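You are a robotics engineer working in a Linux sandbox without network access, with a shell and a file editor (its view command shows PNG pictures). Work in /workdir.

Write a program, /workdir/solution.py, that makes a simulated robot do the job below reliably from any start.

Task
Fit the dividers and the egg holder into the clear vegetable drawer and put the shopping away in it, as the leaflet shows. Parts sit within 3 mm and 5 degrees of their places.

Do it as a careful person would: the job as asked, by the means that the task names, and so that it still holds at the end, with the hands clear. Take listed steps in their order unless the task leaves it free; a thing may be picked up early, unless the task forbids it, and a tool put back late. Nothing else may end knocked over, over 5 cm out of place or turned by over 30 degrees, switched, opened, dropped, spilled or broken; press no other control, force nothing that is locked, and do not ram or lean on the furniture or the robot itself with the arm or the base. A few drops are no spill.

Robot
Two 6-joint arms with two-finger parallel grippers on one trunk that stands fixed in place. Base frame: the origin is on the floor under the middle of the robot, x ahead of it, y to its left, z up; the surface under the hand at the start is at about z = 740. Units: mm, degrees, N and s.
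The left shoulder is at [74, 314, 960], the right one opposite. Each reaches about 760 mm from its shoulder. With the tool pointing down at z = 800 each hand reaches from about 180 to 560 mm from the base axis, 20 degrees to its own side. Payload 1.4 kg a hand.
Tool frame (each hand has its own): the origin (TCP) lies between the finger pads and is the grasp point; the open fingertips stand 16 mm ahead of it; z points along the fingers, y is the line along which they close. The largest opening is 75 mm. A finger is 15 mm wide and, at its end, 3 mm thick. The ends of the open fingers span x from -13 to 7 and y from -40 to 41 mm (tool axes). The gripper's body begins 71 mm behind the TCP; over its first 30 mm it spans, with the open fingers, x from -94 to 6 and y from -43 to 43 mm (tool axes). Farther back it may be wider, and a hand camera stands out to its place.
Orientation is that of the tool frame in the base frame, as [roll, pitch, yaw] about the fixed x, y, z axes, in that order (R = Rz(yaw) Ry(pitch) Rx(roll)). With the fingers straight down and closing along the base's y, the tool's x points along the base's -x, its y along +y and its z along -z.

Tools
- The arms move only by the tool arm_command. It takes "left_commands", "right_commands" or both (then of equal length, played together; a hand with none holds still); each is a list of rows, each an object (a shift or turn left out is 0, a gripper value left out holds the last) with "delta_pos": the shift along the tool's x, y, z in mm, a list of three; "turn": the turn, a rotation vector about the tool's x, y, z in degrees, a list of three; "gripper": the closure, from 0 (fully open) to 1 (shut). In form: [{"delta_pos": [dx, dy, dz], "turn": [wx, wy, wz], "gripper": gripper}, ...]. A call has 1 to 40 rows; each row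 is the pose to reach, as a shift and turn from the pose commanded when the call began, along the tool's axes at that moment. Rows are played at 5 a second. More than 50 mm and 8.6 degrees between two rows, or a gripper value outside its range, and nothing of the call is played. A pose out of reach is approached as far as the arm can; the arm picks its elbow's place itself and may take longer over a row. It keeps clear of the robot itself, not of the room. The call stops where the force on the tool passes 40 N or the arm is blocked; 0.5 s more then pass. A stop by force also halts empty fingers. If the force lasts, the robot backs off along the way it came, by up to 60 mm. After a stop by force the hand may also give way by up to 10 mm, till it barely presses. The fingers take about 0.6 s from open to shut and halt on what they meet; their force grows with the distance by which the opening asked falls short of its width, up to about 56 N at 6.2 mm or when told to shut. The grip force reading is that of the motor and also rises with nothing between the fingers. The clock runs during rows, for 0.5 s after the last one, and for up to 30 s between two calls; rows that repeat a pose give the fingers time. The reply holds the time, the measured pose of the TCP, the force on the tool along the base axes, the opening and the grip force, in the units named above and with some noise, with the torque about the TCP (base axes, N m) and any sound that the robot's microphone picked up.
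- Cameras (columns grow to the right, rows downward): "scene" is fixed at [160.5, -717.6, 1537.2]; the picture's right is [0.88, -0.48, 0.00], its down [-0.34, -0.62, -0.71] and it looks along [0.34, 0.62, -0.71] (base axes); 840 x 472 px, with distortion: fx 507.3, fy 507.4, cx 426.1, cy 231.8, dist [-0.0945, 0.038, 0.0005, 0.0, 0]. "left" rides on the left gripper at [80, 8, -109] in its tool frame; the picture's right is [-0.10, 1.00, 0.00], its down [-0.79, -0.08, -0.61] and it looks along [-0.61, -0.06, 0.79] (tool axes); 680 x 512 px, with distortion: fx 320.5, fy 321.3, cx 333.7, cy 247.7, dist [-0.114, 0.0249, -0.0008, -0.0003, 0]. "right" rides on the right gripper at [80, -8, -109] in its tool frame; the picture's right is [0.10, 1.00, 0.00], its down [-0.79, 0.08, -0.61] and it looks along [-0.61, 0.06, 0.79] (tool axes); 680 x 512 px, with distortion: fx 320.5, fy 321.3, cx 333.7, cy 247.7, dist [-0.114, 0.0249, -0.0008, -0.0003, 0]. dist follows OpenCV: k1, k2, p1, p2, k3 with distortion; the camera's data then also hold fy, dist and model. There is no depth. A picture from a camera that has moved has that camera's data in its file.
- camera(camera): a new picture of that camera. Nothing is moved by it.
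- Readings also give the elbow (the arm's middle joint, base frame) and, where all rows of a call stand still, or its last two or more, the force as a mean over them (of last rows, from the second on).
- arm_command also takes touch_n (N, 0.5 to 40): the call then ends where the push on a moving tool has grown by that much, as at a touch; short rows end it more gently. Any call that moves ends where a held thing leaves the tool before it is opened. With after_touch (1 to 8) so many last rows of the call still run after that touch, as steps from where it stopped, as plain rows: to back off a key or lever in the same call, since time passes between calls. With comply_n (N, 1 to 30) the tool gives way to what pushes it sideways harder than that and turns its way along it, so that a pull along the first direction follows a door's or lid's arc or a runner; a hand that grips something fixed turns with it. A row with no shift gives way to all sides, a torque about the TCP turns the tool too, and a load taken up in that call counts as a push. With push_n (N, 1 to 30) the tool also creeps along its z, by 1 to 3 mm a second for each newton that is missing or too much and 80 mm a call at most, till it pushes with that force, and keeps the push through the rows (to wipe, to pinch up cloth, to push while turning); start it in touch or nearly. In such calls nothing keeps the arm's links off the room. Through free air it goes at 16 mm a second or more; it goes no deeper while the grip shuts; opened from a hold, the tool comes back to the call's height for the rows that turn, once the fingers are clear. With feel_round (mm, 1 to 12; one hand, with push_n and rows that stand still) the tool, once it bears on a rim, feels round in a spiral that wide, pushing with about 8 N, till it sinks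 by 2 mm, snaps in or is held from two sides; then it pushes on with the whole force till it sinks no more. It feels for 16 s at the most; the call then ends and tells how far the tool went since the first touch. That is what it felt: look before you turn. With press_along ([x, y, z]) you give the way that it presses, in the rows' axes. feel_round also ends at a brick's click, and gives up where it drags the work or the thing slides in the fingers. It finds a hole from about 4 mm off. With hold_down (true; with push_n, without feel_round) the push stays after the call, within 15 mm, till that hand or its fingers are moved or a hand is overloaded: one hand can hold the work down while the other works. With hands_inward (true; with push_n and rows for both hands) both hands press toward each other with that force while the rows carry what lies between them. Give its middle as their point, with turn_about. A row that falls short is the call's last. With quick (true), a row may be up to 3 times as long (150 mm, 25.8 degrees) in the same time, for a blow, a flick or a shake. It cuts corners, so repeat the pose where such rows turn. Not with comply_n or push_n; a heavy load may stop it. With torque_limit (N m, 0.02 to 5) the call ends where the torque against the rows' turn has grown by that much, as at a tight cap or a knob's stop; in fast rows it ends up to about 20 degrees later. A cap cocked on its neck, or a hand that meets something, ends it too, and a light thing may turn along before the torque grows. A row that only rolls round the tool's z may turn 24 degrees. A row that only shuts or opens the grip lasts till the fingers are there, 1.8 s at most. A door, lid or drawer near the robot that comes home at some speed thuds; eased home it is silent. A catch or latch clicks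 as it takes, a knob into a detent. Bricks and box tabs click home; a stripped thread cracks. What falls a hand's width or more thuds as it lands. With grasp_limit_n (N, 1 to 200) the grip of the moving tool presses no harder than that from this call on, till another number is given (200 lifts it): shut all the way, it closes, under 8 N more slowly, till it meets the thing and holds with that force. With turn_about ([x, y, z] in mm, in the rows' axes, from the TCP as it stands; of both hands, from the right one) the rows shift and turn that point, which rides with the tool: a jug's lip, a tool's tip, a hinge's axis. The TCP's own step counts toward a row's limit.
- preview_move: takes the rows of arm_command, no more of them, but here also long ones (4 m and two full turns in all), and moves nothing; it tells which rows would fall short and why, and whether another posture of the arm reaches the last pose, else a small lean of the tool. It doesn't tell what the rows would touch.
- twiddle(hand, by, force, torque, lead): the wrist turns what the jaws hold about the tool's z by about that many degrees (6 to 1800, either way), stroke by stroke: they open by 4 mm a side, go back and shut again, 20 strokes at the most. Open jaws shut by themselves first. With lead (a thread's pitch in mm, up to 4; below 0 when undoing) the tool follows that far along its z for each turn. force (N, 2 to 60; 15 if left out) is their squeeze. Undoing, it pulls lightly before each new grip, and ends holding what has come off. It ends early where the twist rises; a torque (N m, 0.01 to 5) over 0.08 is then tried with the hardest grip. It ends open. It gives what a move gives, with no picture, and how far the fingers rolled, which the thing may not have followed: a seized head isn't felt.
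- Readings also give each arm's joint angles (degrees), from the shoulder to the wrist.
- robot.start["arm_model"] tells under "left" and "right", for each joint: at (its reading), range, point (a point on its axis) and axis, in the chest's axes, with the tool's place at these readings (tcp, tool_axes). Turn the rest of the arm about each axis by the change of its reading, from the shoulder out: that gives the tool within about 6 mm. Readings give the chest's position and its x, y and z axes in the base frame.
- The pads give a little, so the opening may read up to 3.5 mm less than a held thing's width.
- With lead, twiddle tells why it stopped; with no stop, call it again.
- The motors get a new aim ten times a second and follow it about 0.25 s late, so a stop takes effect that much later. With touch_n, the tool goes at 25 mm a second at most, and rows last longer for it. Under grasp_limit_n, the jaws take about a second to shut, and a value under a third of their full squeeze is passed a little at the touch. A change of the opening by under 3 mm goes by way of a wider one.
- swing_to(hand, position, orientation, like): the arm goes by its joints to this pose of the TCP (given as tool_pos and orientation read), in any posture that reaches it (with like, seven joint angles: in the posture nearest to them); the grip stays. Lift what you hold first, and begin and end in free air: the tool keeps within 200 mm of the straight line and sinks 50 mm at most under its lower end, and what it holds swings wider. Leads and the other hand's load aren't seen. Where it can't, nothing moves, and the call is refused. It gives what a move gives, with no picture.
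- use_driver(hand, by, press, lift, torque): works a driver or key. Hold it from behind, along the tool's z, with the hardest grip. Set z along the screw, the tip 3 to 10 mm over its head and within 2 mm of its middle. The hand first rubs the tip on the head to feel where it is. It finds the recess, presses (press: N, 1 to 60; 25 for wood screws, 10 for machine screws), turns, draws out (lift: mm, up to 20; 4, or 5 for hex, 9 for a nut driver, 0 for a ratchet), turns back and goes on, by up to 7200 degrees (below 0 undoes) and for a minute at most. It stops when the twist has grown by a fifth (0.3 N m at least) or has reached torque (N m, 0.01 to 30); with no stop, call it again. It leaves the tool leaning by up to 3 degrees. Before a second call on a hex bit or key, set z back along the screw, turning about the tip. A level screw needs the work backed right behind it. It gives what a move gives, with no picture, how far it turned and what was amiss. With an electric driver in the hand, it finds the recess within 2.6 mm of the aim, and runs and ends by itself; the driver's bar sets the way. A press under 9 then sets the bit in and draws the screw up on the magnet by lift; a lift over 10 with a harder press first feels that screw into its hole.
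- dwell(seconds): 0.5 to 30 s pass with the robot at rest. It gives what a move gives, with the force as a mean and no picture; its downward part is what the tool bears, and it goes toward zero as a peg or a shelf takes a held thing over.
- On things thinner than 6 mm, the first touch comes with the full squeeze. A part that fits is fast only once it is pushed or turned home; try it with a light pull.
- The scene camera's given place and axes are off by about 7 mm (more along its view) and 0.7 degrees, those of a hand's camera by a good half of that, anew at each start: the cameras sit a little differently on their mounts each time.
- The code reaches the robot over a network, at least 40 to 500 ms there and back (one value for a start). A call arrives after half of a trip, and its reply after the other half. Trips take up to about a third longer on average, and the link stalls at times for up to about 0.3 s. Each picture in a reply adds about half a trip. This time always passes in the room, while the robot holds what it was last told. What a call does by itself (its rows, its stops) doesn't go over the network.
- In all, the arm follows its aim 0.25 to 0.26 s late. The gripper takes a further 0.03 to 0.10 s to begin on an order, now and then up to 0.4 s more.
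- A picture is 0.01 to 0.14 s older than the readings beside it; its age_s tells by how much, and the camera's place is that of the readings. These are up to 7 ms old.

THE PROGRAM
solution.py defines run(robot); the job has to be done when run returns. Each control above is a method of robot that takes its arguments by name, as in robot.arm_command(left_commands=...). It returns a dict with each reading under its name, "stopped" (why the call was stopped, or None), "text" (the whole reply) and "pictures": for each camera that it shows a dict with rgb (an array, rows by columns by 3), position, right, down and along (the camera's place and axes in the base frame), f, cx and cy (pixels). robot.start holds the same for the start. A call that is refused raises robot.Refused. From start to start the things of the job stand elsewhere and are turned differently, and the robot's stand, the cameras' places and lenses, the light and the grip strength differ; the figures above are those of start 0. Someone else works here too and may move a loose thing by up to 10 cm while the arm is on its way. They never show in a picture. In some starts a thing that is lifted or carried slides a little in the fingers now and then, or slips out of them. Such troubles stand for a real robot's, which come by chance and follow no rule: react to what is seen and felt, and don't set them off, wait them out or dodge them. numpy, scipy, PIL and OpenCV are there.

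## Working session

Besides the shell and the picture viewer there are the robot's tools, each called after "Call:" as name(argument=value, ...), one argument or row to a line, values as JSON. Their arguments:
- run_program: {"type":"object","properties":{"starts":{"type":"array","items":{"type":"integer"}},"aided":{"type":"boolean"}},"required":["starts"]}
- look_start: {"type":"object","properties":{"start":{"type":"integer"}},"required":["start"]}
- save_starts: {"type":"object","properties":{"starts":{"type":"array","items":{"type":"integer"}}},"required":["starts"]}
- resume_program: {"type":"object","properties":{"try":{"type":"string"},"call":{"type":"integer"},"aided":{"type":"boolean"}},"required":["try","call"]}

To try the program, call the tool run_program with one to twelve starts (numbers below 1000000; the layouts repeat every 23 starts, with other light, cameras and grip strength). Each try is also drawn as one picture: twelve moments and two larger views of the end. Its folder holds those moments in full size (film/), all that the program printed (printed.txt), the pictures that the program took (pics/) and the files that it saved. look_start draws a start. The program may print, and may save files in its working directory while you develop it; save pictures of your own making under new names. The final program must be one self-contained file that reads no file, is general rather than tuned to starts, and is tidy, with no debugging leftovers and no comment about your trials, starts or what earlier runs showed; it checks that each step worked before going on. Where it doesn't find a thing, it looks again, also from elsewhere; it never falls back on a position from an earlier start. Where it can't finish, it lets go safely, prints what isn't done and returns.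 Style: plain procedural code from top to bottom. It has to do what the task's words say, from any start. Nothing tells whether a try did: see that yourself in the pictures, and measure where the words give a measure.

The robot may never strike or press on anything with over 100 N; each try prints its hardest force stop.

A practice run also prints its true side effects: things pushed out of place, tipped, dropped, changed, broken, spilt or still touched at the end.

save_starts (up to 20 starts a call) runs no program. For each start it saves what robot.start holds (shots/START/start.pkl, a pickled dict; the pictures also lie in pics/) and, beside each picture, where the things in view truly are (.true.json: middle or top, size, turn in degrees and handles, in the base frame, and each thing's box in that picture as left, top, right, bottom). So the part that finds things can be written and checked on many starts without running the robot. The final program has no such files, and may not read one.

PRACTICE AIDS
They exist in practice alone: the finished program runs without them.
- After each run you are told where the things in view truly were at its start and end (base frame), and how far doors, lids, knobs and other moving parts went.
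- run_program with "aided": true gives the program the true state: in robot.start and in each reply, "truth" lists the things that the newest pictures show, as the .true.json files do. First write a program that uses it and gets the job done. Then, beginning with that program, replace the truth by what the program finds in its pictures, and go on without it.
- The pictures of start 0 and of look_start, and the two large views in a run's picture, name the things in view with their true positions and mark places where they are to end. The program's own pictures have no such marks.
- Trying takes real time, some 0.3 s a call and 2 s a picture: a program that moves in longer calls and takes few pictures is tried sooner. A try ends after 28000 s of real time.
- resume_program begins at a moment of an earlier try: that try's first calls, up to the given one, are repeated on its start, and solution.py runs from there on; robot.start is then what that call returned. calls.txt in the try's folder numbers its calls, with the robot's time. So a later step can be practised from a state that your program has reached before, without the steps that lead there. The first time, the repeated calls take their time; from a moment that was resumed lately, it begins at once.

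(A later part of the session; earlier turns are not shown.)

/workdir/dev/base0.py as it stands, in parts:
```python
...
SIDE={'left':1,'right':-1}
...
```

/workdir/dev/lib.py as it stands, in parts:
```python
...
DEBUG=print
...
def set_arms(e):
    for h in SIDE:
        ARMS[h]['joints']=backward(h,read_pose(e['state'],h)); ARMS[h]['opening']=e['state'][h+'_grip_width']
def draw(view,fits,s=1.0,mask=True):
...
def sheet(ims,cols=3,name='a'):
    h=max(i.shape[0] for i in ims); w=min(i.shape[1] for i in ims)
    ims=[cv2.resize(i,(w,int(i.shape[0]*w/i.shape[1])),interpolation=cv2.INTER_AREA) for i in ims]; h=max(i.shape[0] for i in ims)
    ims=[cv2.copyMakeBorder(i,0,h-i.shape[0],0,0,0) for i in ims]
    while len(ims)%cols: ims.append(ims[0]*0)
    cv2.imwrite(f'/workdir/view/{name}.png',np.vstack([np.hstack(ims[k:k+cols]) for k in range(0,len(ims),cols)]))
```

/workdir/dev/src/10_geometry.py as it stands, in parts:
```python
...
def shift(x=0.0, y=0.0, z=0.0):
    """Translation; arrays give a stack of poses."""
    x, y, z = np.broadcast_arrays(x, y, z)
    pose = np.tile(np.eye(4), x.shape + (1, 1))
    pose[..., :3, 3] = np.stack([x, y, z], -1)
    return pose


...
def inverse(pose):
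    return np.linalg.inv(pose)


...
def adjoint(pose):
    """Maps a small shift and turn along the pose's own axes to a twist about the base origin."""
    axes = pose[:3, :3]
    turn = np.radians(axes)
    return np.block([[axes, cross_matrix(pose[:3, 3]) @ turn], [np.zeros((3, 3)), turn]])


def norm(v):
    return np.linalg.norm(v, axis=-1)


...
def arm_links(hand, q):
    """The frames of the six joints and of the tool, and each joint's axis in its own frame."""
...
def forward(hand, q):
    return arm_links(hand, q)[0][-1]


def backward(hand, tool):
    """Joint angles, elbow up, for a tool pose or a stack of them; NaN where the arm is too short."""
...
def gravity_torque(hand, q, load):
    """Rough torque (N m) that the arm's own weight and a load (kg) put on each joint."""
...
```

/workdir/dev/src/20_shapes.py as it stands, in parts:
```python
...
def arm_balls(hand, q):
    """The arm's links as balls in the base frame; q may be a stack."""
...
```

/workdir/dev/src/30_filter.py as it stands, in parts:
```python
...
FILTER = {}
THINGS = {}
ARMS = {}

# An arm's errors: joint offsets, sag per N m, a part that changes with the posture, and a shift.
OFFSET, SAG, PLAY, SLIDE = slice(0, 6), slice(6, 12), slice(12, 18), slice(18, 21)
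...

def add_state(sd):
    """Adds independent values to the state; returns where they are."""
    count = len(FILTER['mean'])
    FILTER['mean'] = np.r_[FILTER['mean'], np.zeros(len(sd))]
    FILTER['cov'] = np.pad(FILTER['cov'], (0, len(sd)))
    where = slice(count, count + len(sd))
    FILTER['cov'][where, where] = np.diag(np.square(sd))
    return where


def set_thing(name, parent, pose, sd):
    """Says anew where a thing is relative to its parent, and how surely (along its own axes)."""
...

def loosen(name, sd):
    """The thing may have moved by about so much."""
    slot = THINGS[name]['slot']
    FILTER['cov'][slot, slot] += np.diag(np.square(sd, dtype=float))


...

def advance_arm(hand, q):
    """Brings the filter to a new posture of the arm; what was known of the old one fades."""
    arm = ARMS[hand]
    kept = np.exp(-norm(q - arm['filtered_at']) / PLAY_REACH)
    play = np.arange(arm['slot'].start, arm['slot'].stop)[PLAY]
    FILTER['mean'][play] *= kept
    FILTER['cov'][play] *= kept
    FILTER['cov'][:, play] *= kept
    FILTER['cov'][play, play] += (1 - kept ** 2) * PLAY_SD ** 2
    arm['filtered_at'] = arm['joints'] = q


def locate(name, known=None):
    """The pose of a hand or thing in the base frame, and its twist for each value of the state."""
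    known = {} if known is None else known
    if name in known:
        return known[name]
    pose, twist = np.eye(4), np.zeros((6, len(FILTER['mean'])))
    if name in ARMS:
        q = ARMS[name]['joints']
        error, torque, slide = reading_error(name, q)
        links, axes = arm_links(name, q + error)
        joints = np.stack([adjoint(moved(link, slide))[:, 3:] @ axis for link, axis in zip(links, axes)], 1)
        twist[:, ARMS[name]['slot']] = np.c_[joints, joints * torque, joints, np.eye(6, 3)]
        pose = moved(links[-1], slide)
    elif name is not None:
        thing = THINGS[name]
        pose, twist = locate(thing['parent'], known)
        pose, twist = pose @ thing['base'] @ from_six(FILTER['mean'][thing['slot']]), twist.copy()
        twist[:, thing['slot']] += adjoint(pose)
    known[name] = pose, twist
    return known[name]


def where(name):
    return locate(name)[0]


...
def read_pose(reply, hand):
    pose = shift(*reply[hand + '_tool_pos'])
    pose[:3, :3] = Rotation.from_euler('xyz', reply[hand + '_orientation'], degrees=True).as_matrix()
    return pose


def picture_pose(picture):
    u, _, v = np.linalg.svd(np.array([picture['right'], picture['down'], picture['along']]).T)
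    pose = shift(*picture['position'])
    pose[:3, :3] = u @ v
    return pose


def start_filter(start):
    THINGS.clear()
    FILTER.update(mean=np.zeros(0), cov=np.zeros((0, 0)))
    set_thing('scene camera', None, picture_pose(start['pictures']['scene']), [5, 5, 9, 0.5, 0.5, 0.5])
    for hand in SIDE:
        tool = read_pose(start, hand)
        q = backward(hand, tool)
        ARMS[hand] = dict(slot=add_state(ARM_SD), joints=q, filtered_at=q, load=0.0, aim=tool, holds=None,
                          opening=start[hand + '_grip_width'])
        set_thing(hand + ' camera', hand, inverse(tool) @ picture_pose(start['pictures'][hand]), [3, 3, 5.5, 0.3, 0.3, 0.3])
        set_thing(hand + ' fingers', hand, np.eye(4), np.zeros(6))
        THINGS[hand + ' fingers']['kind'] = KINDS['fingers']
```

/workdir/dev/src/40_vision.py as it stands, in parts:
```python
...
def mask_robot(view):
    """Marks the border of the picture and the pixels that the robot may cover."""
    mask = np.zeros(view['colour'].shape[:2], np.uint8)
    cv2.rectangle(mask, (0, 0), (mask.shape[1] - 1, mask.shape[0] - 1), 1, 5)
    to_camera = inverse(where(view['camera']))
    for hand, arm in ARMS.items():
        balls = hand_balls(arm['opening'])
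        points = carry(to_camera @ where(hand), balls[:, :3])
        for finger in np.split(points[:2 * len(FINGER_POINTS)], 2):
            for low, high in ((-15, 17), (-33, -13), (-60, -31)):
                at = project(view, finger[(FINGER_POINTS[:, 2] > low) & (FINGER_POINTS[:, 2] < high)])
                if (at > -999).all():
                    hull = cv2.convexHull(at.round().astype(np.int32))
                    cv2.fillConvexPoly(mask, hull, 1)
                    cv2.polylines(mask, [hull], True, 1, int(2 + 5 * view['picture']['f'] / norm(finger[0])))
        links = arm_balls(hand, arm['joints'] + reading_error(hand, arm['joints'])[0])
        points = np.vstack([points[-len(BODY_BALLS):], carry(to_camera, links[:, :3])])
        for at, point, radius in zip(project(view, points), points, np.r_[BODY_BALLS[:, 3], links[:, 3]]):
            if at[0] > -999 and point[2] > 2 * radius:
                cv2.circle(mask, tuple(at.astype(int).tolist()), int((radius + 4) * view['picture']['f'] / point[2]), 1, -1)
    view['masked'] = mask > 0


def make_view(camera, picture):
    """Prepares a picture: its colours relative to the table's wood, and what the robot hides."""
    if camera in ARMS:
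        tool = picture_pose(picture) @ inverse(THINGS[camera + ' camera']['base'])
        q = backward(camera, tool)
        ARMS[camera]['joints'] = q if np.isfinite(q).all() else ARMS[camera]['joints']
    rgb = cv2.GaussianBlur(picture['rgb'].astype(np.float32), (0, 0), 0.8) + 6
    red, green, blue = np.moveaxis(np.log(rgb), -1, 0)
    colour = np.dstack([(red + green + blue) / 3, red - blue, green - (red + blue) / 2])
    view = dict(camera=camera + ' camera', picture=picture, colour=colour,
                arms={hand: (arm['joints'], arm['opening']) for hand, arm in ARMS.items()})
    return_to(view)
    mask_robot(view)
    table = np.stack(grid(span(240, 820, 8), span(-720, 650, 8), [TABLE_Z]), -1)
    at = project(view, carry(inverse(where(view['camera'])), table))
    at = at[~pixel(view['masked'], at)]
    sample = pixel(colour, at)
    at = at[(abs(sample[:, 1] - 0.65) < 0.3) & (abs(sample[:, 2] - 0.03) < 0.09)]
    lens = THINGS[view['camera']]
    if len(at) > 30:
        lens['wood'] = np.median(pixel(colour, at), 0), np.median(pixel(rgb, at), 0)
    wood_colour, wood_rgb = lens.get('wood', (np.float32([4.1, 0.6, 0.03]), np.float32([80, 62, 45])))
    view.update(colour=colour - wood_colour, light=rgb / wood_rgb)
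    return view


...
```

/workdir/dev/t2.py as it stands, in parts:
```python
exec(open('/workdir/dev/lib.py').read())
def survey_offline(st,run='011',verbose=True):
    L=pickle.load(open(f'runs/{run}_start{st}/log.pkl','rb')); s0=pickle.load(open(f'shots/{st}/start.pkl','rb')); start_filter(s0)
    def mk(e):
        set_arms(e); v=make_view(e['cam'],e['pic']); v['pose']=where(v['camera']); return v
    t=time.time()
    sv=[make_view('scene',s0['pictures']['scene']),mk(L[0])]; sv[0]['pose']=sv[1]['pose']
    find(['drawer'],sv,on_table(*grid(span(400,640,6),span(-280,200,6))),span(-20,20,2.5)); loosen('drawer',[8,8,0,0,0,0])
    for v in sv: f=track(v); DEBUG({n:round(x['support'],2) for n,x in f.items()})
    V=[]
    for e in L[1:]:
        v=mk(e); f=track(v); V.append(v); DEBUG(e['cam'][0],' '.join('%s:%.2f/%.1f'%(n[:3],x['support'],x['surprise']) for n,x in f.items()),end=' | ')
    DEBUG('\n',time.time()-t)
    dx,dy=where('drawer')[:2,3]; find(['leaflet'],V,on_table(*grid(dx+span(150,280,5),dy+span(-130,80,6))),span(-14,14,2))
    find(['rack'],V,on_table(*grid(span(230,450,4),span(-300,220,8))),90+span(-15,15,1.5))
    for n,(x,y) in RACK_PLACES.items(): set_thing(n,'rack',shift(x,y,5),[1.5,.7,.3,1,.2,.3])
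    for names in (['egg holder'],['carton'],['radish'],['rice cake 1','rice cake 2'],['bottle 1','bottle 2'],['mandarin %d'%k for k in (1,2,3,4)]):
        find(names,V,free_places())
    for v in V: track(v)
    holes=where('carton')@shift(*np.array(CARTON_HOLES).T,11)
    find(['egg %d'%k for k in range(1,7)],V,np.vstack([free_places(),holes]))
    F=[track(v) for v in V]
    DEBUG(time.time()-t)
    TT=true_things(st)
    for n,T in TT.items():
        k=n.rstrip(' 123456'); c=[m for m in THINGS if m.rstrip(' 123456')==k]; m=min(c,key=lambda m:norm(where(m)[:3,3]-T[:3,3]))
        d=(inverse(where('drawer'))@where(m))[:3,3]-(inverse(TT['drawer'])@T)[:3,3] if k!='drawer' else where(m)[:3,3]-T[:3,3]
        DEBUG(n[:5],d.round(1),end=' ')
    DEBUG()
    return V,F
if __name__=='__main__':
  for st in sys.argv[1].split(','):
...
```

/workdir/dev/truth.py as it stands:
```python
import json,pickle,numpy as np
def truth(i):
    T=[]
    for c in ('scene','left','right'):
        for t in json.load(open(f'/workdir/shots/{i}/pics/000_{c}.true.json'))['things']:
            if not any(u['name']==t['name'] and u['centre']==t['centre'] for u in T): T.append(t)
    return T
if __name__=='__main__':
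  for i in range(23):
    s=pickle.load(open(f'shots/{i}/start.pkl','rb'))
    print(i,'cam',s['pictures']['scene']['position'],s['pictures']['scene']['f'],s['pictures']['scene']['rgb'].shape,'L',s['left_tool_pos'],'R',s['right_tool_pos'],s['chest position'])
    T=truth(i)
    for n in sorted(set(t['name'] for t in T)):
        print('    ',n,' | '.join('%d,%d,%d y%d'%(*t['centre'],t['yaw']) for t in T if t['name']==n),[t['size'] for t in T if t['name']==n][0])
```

```bash
cd /workdir; python3 - <<'EOF'
import re
p='dev/src/30_filter.py'; s=open(p).read()
old=s[s.index("# An arm's errors"):s.index("def add_state")]
s=s.replace(old,'''# An arm's errors: joint offsets, sag per N m, and a part that changes with the posture.
OFFSET, SAG, PLAY = slice(0, 6), slice(6, 12), slice(12, 18)
PLAY_SD = np.array([0.07, 0.06, 0.06, 0.1, 0.1, 0.1])
ARM_SD = np.r_[0.8, 0.8, 0.8, 3, 3, 3, 0, 0.04, 0.07, 0.25, 0.3, 0, PLAY_SD]
USUAL_SAG = np.array([0, 0.06, 0, 0.55, 0.95, 0])
PLAY_REACH = 25.0
# How far friction keeps each motor behind its aim, and backlash each joint behind its motor.
FRICTION_LAG = np.array([0.17, 0.45, 0.33, 0.28, 0.28, 0.3])
BACKLASH = np.array([0.1, 0.04, 0.03, 0.01, 0.08, 0.05])


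''')
old=s[s.index("def loosen"):s.index("def advance_arm")]
s=s.replace(old,'''def loosen(name, sd, frame=None):
    """The thing may have moved by about so much, along its own axes or those of a frame."""
    spread = np.diag(np.array(sd, float))
    if frame is not None:
        spread = np.linalg.solve(adjoint(where(name)), adjoint(frame) @ spread)
    slot = THINGS[name]['slot']
    FILTER['cov'][slot, slot] += spread @ spread.T


def reading_error(hand, q):
    """How far the joints stand from their readings, and the torque that makes them sag."""
    errors = FILTER['mean'][ARMS[hand]['slot']]
    torque = gravity_torque(hand, q, ARMS[hand]['load'])
    kept = np.exp(-norm(q - ARMS[hand]['filtered_at']) / PLAY_REACH)[..., None]
    return errors[OFFSET] + (USUAL_SAG + errors[SAG]) * torque + errors[PLAY] * kept, torque


def arm_base(hand):
    """Leads from where the arm is read to be to where its shoulder truly holds it."""
    return where(hand + ' shoulder') @ shift(*-SHOULDER[hand])


def true_tool(hand, q):
    return arm_base(hand) @ forward(hand, q + reading_error(hand, q)[0])


def joints_for(hand, tool):
    """Joint readings at which the tool truly has this pose (or these poses)."""
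    true = backward(hand, inverse(arm_base(hand)) @ tool)
    return true - reading_error(hand, true - FILTER['mean'][ARMS[hand]['slot']][OFFSET])[0]


def take_reading(hand, tool):
    """Notes the joint angles that a reading of the tool's pose stands for."""
    arm = ARMS[hand]
    q = backward(hand, tool)
    if np.isfinite(q).all():
        arm['joints'] = q - BACKLASH * np.clip(np.nan_to_num(backward(hand, arm['aim']) - q) / FRICTION_LAG, -1, 1)


''')
old=s[s.index("        error, torque, slide = reading_error(name, q)"):s.index("    elif name is not None")]
s=s.replace(old,'''        error, torque = reading_error(name, q)
        links, axes = arm_links(name, q + error)
        pose, twist = locate(name + ' shoulder', known)
        links, twist = pose @ shift(*-SHOULDER[name]) @ np.array(links), twist.copy()
        joints = np.stack([adjoint(link)[:, 3:] @ axis for link, axis in zip(links, axes)], 1)
        twist[:, ARMS[name]['slot']] = np.c_[joints, joints * torque, joints]
        pose = links[-1]
''')
s=s.replace('''    for hand in SIDE:
        tool = read_pose(start, hand)
        q = backward(hand, tool)
''','''    set_thing('stand', None, shift(60, 0, 960), [8, 5, 3, 0.3, 0.7, 0.3])
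    for hand, side in SIDE.items():
        tool = read_pose(start, hand)
        q = backward(hand, tool)
        set_thing(hand + ' shoulder', 'stand', shift(0, 300 * side, 0), [3, 3, 2, 0.2, 0.2, 0])
''')
open(p,'w').write(s)
p='dev/src/40_vision.py'; s=open(p).read()
old=s[s.index("        tool = picture_pose(picture) @ inverse"):s.index("    rgb = cv2.GaussianBlur(picture")]
s=s.replace(old,"        take_reading(camera, picture_pose(picture) @ inverse(THINGS[camera + ' camera']['base']))\n")
s=s.replace("""        links = arm_balls(hand, arm['joints'] + reading_error(hand, arm['joints'])[0])
""","""        links = arm_balls(hand, arm['joints'])
""")
open(p,'w').write(s)
p='dev/lib.py'; s=open(p).read()
s=s.replace("ARMS[h]['joints']=backward(h,read_pose(e['state'],h));","c=e['cmd'][h]; T=shift(*c[0]); T[:3,:3]=c[1]; ARMS[h]['aim']=T; take_reading(h,read_pose(e['state'],h));")
open(p,'w').write(s)
p='dev/t2.py'; s=open(p).read()
s=s.replace("    DEBUG()\n    return V,F","    DEBUG(); DEBUG('stand',FILTER['mean'][THINGS['stand']['slot']],[FILTER['mean'][ARMS[h]['slot']][:12] for h in SIDE])\n    return V,F")
open(p,'w').write(s)
EOF
time python3 dev/t2.py 1,2,10,17 2>&1 | cut -c1-420
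```

```text
drawer 0.77(466,-28,0) 0.68(484,-40,0) 0.42(466,-76,2) 0.40(466,-52,2) 0.36(448,-40,2)
{'drawer': np.float64(0.87)}
{'drawer': np.float64(0.79)}
l lef:0.89/2.4 dra:0.65/1.0 | l lef:0.94/0.9 dra:0.83/1.9 | l lef:0.90/0.6 dra:0.85/1.7 | l lef:0.93/0.4 dra:0.91/1.0 | l lef:0.89/0.4 | l lef:0.79/0.6 dra:0.76/3.5 | r rig:0.88/0.9 dra:0.66/1.1 | r rig:0.94/0.4 dra:0.90/1.2 | r rig:0.83/0.4 dra:0.76/1.2 | r rig:0.97/0.3 dra:0.89/2.3 | r rig:0.92/0.2 | r rig:0.77/0.2 dra:0.79/1.7 | r rig:0.94/0.3 | 
 1.3288979530334473
leaflet 0.85(698,-83,-2) 0.48(718,-89,4) 0.46(698,-113,-2) 0.49(708,-65,-4) 0.22(738,-89,10)
rack 0.84(286,-36,87) 0.60(286,-60,87) 0.58(286,-4,87) 0.60(290,52,87) 0.59(282,-84,87)
egg holder 0.89(355,305,80) 0.30(335,325,0) 0.26(380,325,176) 0.28(375,280,176) 0.28(330,290,168)
carton 0.80(500,285,88) 0.54(470,320,0) 0.45(500,350,88) 0.40(500,225,88) 0.29(500,255,88)
radish 0.46(240,355,-87) 0.19(690,0,80) 0.34(240,375,-87) 0.29(240,335,-96) 0.15(685,-20,88)
rice cake 1 0.64(355,-330,0) 0.33(375,-330,176) 0.13(355,-350,8) 0.18(365,-310,144) 0.09(735,-735,136) 0.11(645,-90,160)
bottle 1 0.82(545,-345,0) 0.83(505,-430,0) 0.02(515,-265,0) 0.04(515,-305,0) 0.05(465,-425,0) 0.08(500,-350,0)
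mandarin 1 0.80(630,-535,0) 0.77(505,-560,0) 0.78(380,-470,0) 0.73(630,-300,0) 0.35(650,-540,0) 0.13(520,-575,0) 0.13(610,-545,0) 0.23(635,-555,0)
egg 1 0.49(655,320,0) 0.51(660,255,0) 0.48(570,440,0) 0.72(464,223,87) 0.44(490,445,0) 0.57(645,-30,0) 0.16(640,250,0) 0.19(635,320,0) 0.12(285,-270,0) 0.15(675,325,0)
15.46049165725708
drawe [-1.6  1.6 -0.2] long  [-0.5  0.3 -0.1] cross [-1.  -0.5 -0.8] cross [-0.2  0.1  0.1] short [-1.   0.2  0.1] egg h [-0.5  0.3  0.5] egg 1 [-0.5 -0.2  0.4] egg 2 [-0.   0.5  0.2] egg 3 [-0.   0.5  0.2] egg 4 [-0.   0.3  0.1] egg 5 [0.1 0.4 0.2] egg 6 [0.1 0.5 0.3] manda [-0.6  1.2  0.7] manda [-0.5  0.6  0.5] manda [0.1 0.6 0.1] manda [-0.1  0.6  0.5] 
stand [-5.55  2.87  2.6   0.1  -0.95 -0.09] [array([-0.77,  0.37,  1.04, -1.51, -1.94,  0.83,  0.  , -0.  ,  0.03, -0.2 , -0.12,  0.  ]), array([ 0.41,  1.05, -0.37, -1.21,  1.25,  0.27,  0.  , -0.06, -0.02, -0.01, -0.29,  0.  ])]
drawer 0.74(526,-88,-2) 0.47(526,-64,-2) 0.57(520,-112,-2) 0.45(532,-40,-2) 0.34(568,-88,-2)
{'drawer': np.float64(0.82)}
{'drawer': np.float64(0.76)}
l lef:0.92/1.9 dra:0.61/1.3 | l lef:0.93/1.0 dra:0.78/1.9 | l lef:0.89/0.6 dra:0.86/1.6 | l lef:0.92/0.5 dra:0.92/1.0 | l lef:0.96/0.6 | l lef:0.79/0.3 dra:0.78/0.9 | r rig:0.86/2.4 dra:0.65/1.4 | r rig:0.94/0.9 dra:0.84/1.1 | r rig:0.84/0.6 dra:0.82/1.5 | r rig:0.94/0.6 dra:0.94/1.1 | r rig:0.90/0.5 dra:0.88/0.9 | r rig:0.80/0.4 dra:0.71/2.1 | r rig:0.91/0.4 | 
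 1.217592716217041
leaflet 0.89(754,-75,-2) 0.49(774,-75,2) 0.50(754,-111,-2) 0.66(764,-93,0) 0.57(764,-57,-4)
rack 0.90(354,-108,88) 0.65(354,-84,88) 0.64(354,-132,88) 0.57(354,-60,88) 0.58(354,-196,90)
egg holder 0.90(430,205,88) 0.41(430,165,88) 0.26(695,-180,88) 0.26(695,-145,88) 0.25(695,-205,88)
carton 0.79(590,230,88) 0.46(560,265,0) 0.44(560,200,0) 0.33(590,210,88) 0.13(230,285,8)
radish 0.39(300,275,-80) 0.58(305,255,-80) 0.39(305,235,-87) 0.17(740,-70,-96) 0.17(735,-190,-87)
rice cake 1 0.77(470,-510,144) 0.70(360,-380,8) 0.19(365,-360,144) 0.32(485,-525,144) 0.18(235,-335,88) 0.17(445,-525,104)
bottle 1 0.85(650,-535,0) 0.83(585,-615,0) 0.06(610,-510,0) 0.05(550,-575,0)
mandarin 1 0.83(570,-410,0) 0.86(735,-355,0) 0.82(730,-475,0) 0.84(495,-395,0) 0.13(755,-350,0) 0.26(750,-475,0) 0.19(715,-350,0) 0.15(710,-475,0)
egg 1 0.45(700,195,0) 0.47(595,390,0) 0.73(556,166,89) 0.40(405,360,0) 0.57(700,100,0) 0.41(515,375,0) 0.21(680,190,0) 0.18(575,390,0) 0.12(405,340,0) 0.21(500,360,0)
15.658562421798706
drawe [ 1.6 -6.9 -0.1] long  [-0.6  1.2 -0.2] cross [ 0.3  1.5 -0.1] cross [-2.2  1.4 -0.1] short [-1.   1.4 -0.2] egg h [1.7 0.8 0.2] egg 1 [ 1.3 -0.3  0.2] egg 2 [3.1 1.  0. ] egg 3 [9.2 4.6 0.1] egg 4 [ 2.1 -1.2 -0. ] egg 5 [ 1.2 -1.2  0. ] egg 6 [3.1 0.3 0.1] manda [-2.9 -1.5  0. ] manda [-2.9 -1.5  0. ] manda [-2.7 -0.7  0.1] manda [-2.7 -0.1  0.3] 
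stand [ 2.32 -3.61  1.15  0.04 -0.68 -0.01] [array([ 0.55,  0.62, -0.18, -0.93,  0.43,  1.45,  0.  , -0.05, -0.01, -0.16, -0.15,  0.  ]), array([-0.5 ,  0.65, -0.19,  1.38, -0.53,  1.84,  0.  , -0.02, -0.01, -0.1 , -0.16,  0.  ])]
drawer 0.61(466,-130,2) 0.46(466,-154,2) 0.39(466,-106,7) 0.36(466,-82,0) 0.37(478,-172,0)
{'drawer': np.float64(0.74)}
{'drawer': np.float64(0.76)}
l lef:0.87/2.4 dra:0.62/1.0 | l lef:0.93/1.3 dra:0.85/2.7 | l lef:0.91/0.6 dra:0.86/2.5 | l lef:0.97/0.5 dra:0.87/2.2 | l lef:0.96/0.5 | l lef:0.82/0.4 dra:0.83/0.9 | r rig:0.88/1.4 dra:0.63/1.4 | r rig:0.93/0.5 dra:0.93/1.3 | r rig:0.80/0.3 dra:0.78/1.8 | r rig:0.96/0.2 dra:0.95/1.9 | r rig:0.93/0.3 | r rig:0.87/0.2 dra:0.72/1.3 | r rig:0.93/0.2 | 
 1.1551182270050049
leaflet 0.88(682,-157,6) 0.50(702,-163,10) 0.43(677,-103,8) 0.42(687,-193,4) 0.41(692,-235,4)
rack 0.80(282,-100,90) 0.67(282,-76,90) 0.59(282,-124,90) 0.58(282,-188,90) 0.54(282,-52,90)
egg holder 0.90(385,260,96) 0.22(630,-185,96) 0.26(630,-155,96) 0.27(620,-55,96) 0.27(625,-90,96)
carton 0.79(540,245,88) 0.44(505,280,0) 0.44(535,180,88) 0.38(540,305,88) 0.37(505,210,0)
radish 0.36(270,295,-96) 0.51(270,275,-87) 0.17(260,315,88) 0.14(785,600,-168) 0.33(265,255,-96)
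rice cake 1 0.73(415,-615,40) 0.30(280,-375,24) 0.19(405,-595,16) 0.18(435,-625,80) 0.16(790,595,0) 0.16(810,595,8)
bottle 1 0.84(770,-450,0) 0.77(435,-465,0) 0.07(715,-440,0) 0.00(415,-330,0) 0.00(395,-340,0) 0.10(400,-450,0)
mandarin 1 0.83(590,-415,0) 0.83(685,-475,0) 0.75(285,-585,0) 0.71(455,-370,0) 0.24(705,-480,0) 0.26(610,-415,0) 0.14(665,-480,0) 0.11(300,-600,0)
egg 1 0.70(504,177,89) 0.47(650,210,0) 0.50(670,310,0) 0.73(504,243,89) 0.59(435,140,0) 0.38(435,385,0) 0.20(630,200,0) 0.17(650,305,0) 0.16(630,220,0) 0.16(690,310,0)
14.951678991317749
drawe [ 1.9  2.6 -0.4] long  [-0.  -0.9  0.1] cross [-1.8 -1.   0.2] cross [ 0.1 -1.   0.2] short [-1.  -0.8  0.1] egg h [-2.7 -0.1  0.5] egg 1 [-1.9  0.4  0.3] egg 2 [-2.3  0.6  0.3] egg 3 [-1.3  0.3  0.5] egg 4 [-2.3  2.   0.4] egg 5 [-2.7  0.3  0.4] egg 6 [-1.2  1.7  0.3] manda [1.  1.8 0.7] manda [1.6 1.4 0.5] manda [ 1.8 -0.3  0.3] manda [ 3.6 -0.5  0.7] 
stand [-1.51  3.23  1.3   0.11 -0.86  0.18] [array([ 0.29,  0.83, -0.07, -1.55, -0.09,  0.94,  0.  , -0.04, -0.02, -0.03, -0.19,  0.  ]), array([ 0.53,  0.97,  0.1 , -0.43,  2.06,  1.33,  0.  , -0.07, -0.01,  0.04, -0.31,  0.  ])]
drawer 0.68(484,-160,-2) 0.60(508,-172,-2) 0.68(484,-184,2) 0.21(508,-148,10) 0.36(484,-136,2)
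{'drawer': np.float64(0.73)}
{'drawer': np.float64(0.76)}
l lef:0.88/1.4 dra:0.56/1.9 | l lef:0.94/0.7 dra:0.74/1.5 | l lef:0.94/0.3 dra:0.88/1.6 | l lef:0.96/0.2 dra:0.94/0.4 | l lef:0.97/0.2 | l lef:0.79/0.4 dra:0.83/1.0 | r rig:0.84/1.9 dra:0.55/2.2 | r rig:0.93/0.9 dra:0.73/1.4 | r rig:0.88/0.7 dra:0.80/1.9 | r rig:0.96/0.5 dra:0.82/2.6 | r rig:0.91/0.5 dra:0.81/1.0 | r rig:0.90/0.5 dra:0.74/1.0 | r rig:0.93/0.3 | 
 1.2193331718444824
leaflet 0.85(676,-221,8) 0.49(696,-221,14) 0.46(681,-245,8) 0.46(686,-203,6) 0.40(691,-263,10)
rack 0.78(294,-156,88) 0.60(294,-236,90) 0.62(294,-196,90) 0.58(294,-260,90) 0.53(294,-284,90)
egg holder 0.86(390,180,96) 0.28(410,200,176) 0.28(410,160,8) 0.24(625,-220,96) 0.23(630,-255,96)
carton 0.67(525,185,88) 0.47(495,220,0) 0.27(525,135,88) 0.20(375,605,0) 0.30(495,160,0)
radish 0.39(275,195,-80) 0.50(275,175,-87) 0.17(265,155,-96) 0.26(275,220,96) 0.17(725,10,24)
rice cake 1 0.67(435,-495,8) 0.26(415,-500,8) 0.18(785,530,176) 0.19(765,530,176) 0.17(450,-515,48) 0.23(445,-470,144)
bottle 1 0.61(505,-700,0) 0.72(305,-580,0) 0.07(465,-660,0)
mandarin 1 0.84(675,-545,0) 0.81(400,-640,0) 0.84(595,-430,0) 0.25(615,-425,0) 0.25(695,-545,0) 0.13(415,-655,0) 0.67(405,-395,0) 0.09(600,-410,0)
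egg 1 0.49(645,315,0) 0.66(558,122,90) 0.52(665,135,0) 0.71(492,121,90) 0.45(650,205,0) 0.41(485,350,0) 0.21(630,200,0) 0.17(630,300,0) 0.19(645,135,0) 0.20(625,320,0)
14.91008973121643
drawe [ 8.1 -2.7 -0.3] long  [-0.5 -0.3  0.2] cross [-0.9 -0.8  0.1] cross [-1.5 -2.5  0.6] short [-1.7 -1.4  0.3] egg h [-0.4 -0.2  0.4] egg 1 [-0.6 -0.6  0.1] egg 2 [-0.2 -0.3  0.3] egg 3 [-0.5 -0.2  0.4] egg 4 [-0.6 -0.1  0.2] egg 5 [-0.7 -0.5  0.3] egg 6 [-0.5 -0.3  0.3] manda [ 0.5 -0.2  0.5] manda [-0.3 -0.7  0.3] manda [ 0.1 -0.9  0.4] manda [0.4 0.5 0.6] 
stand [ 2.62 -8.29  0.55 -0.06 -0.91 -0.16] [array([-1.09,  0.44,  0.14,  0.56, -0.77, -1.6 ,  0.  , -0.01, -0.  , -0.1 , -0.12,  0.  ]), array([ 0.08,  0.74, -0.39, -2.05, -2.65,  2.05,  0.  , -0.04, -0.02, -0.01, -0.18,  0.  ])]
real	1m1.445s
user	1m38.242s
sys	0m3.050s
```

```bash
cd /workdir
sed -i "s/set_thing('stand', None, shift(60, 0, 960), \[8, 5, 3, 0.3, 0.7, 0.3\])/set_thing('stand', None, shift(60, 0, 960) @ spin(Y, -0.6), [8, 5, 3, 0.3, 0.5, 0.3])/" dev/src/30_filter.py; grep -n "'stand'" dev/src/30_filter.py
cat > dev/t4.py <<'EOF'
exec(open('/workdir/dev/t2.py').read().split("if __name__")[0])
DEBUG=lambda *a,**k:None
ims=[]
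for st in (1,17):
    V,F=survey_offline(st)
    ims+=[draw(V[k],F[k],mask=True) for k in (9,11,12)]
sheet(ims)
EOF
python3 dev/t4.py
```

```text
157:    set_thing('stand', None, shift(60, 0, 960) @ spin(Y, -0.6), [8, 5, 3, 0.3, 0.5, 0.3])
161:        set_thing(hand + ' shoulder', 'stand', shift(0, 300 * side, 0), [3, 3, 2, 0.2, 0.2, 0])
```

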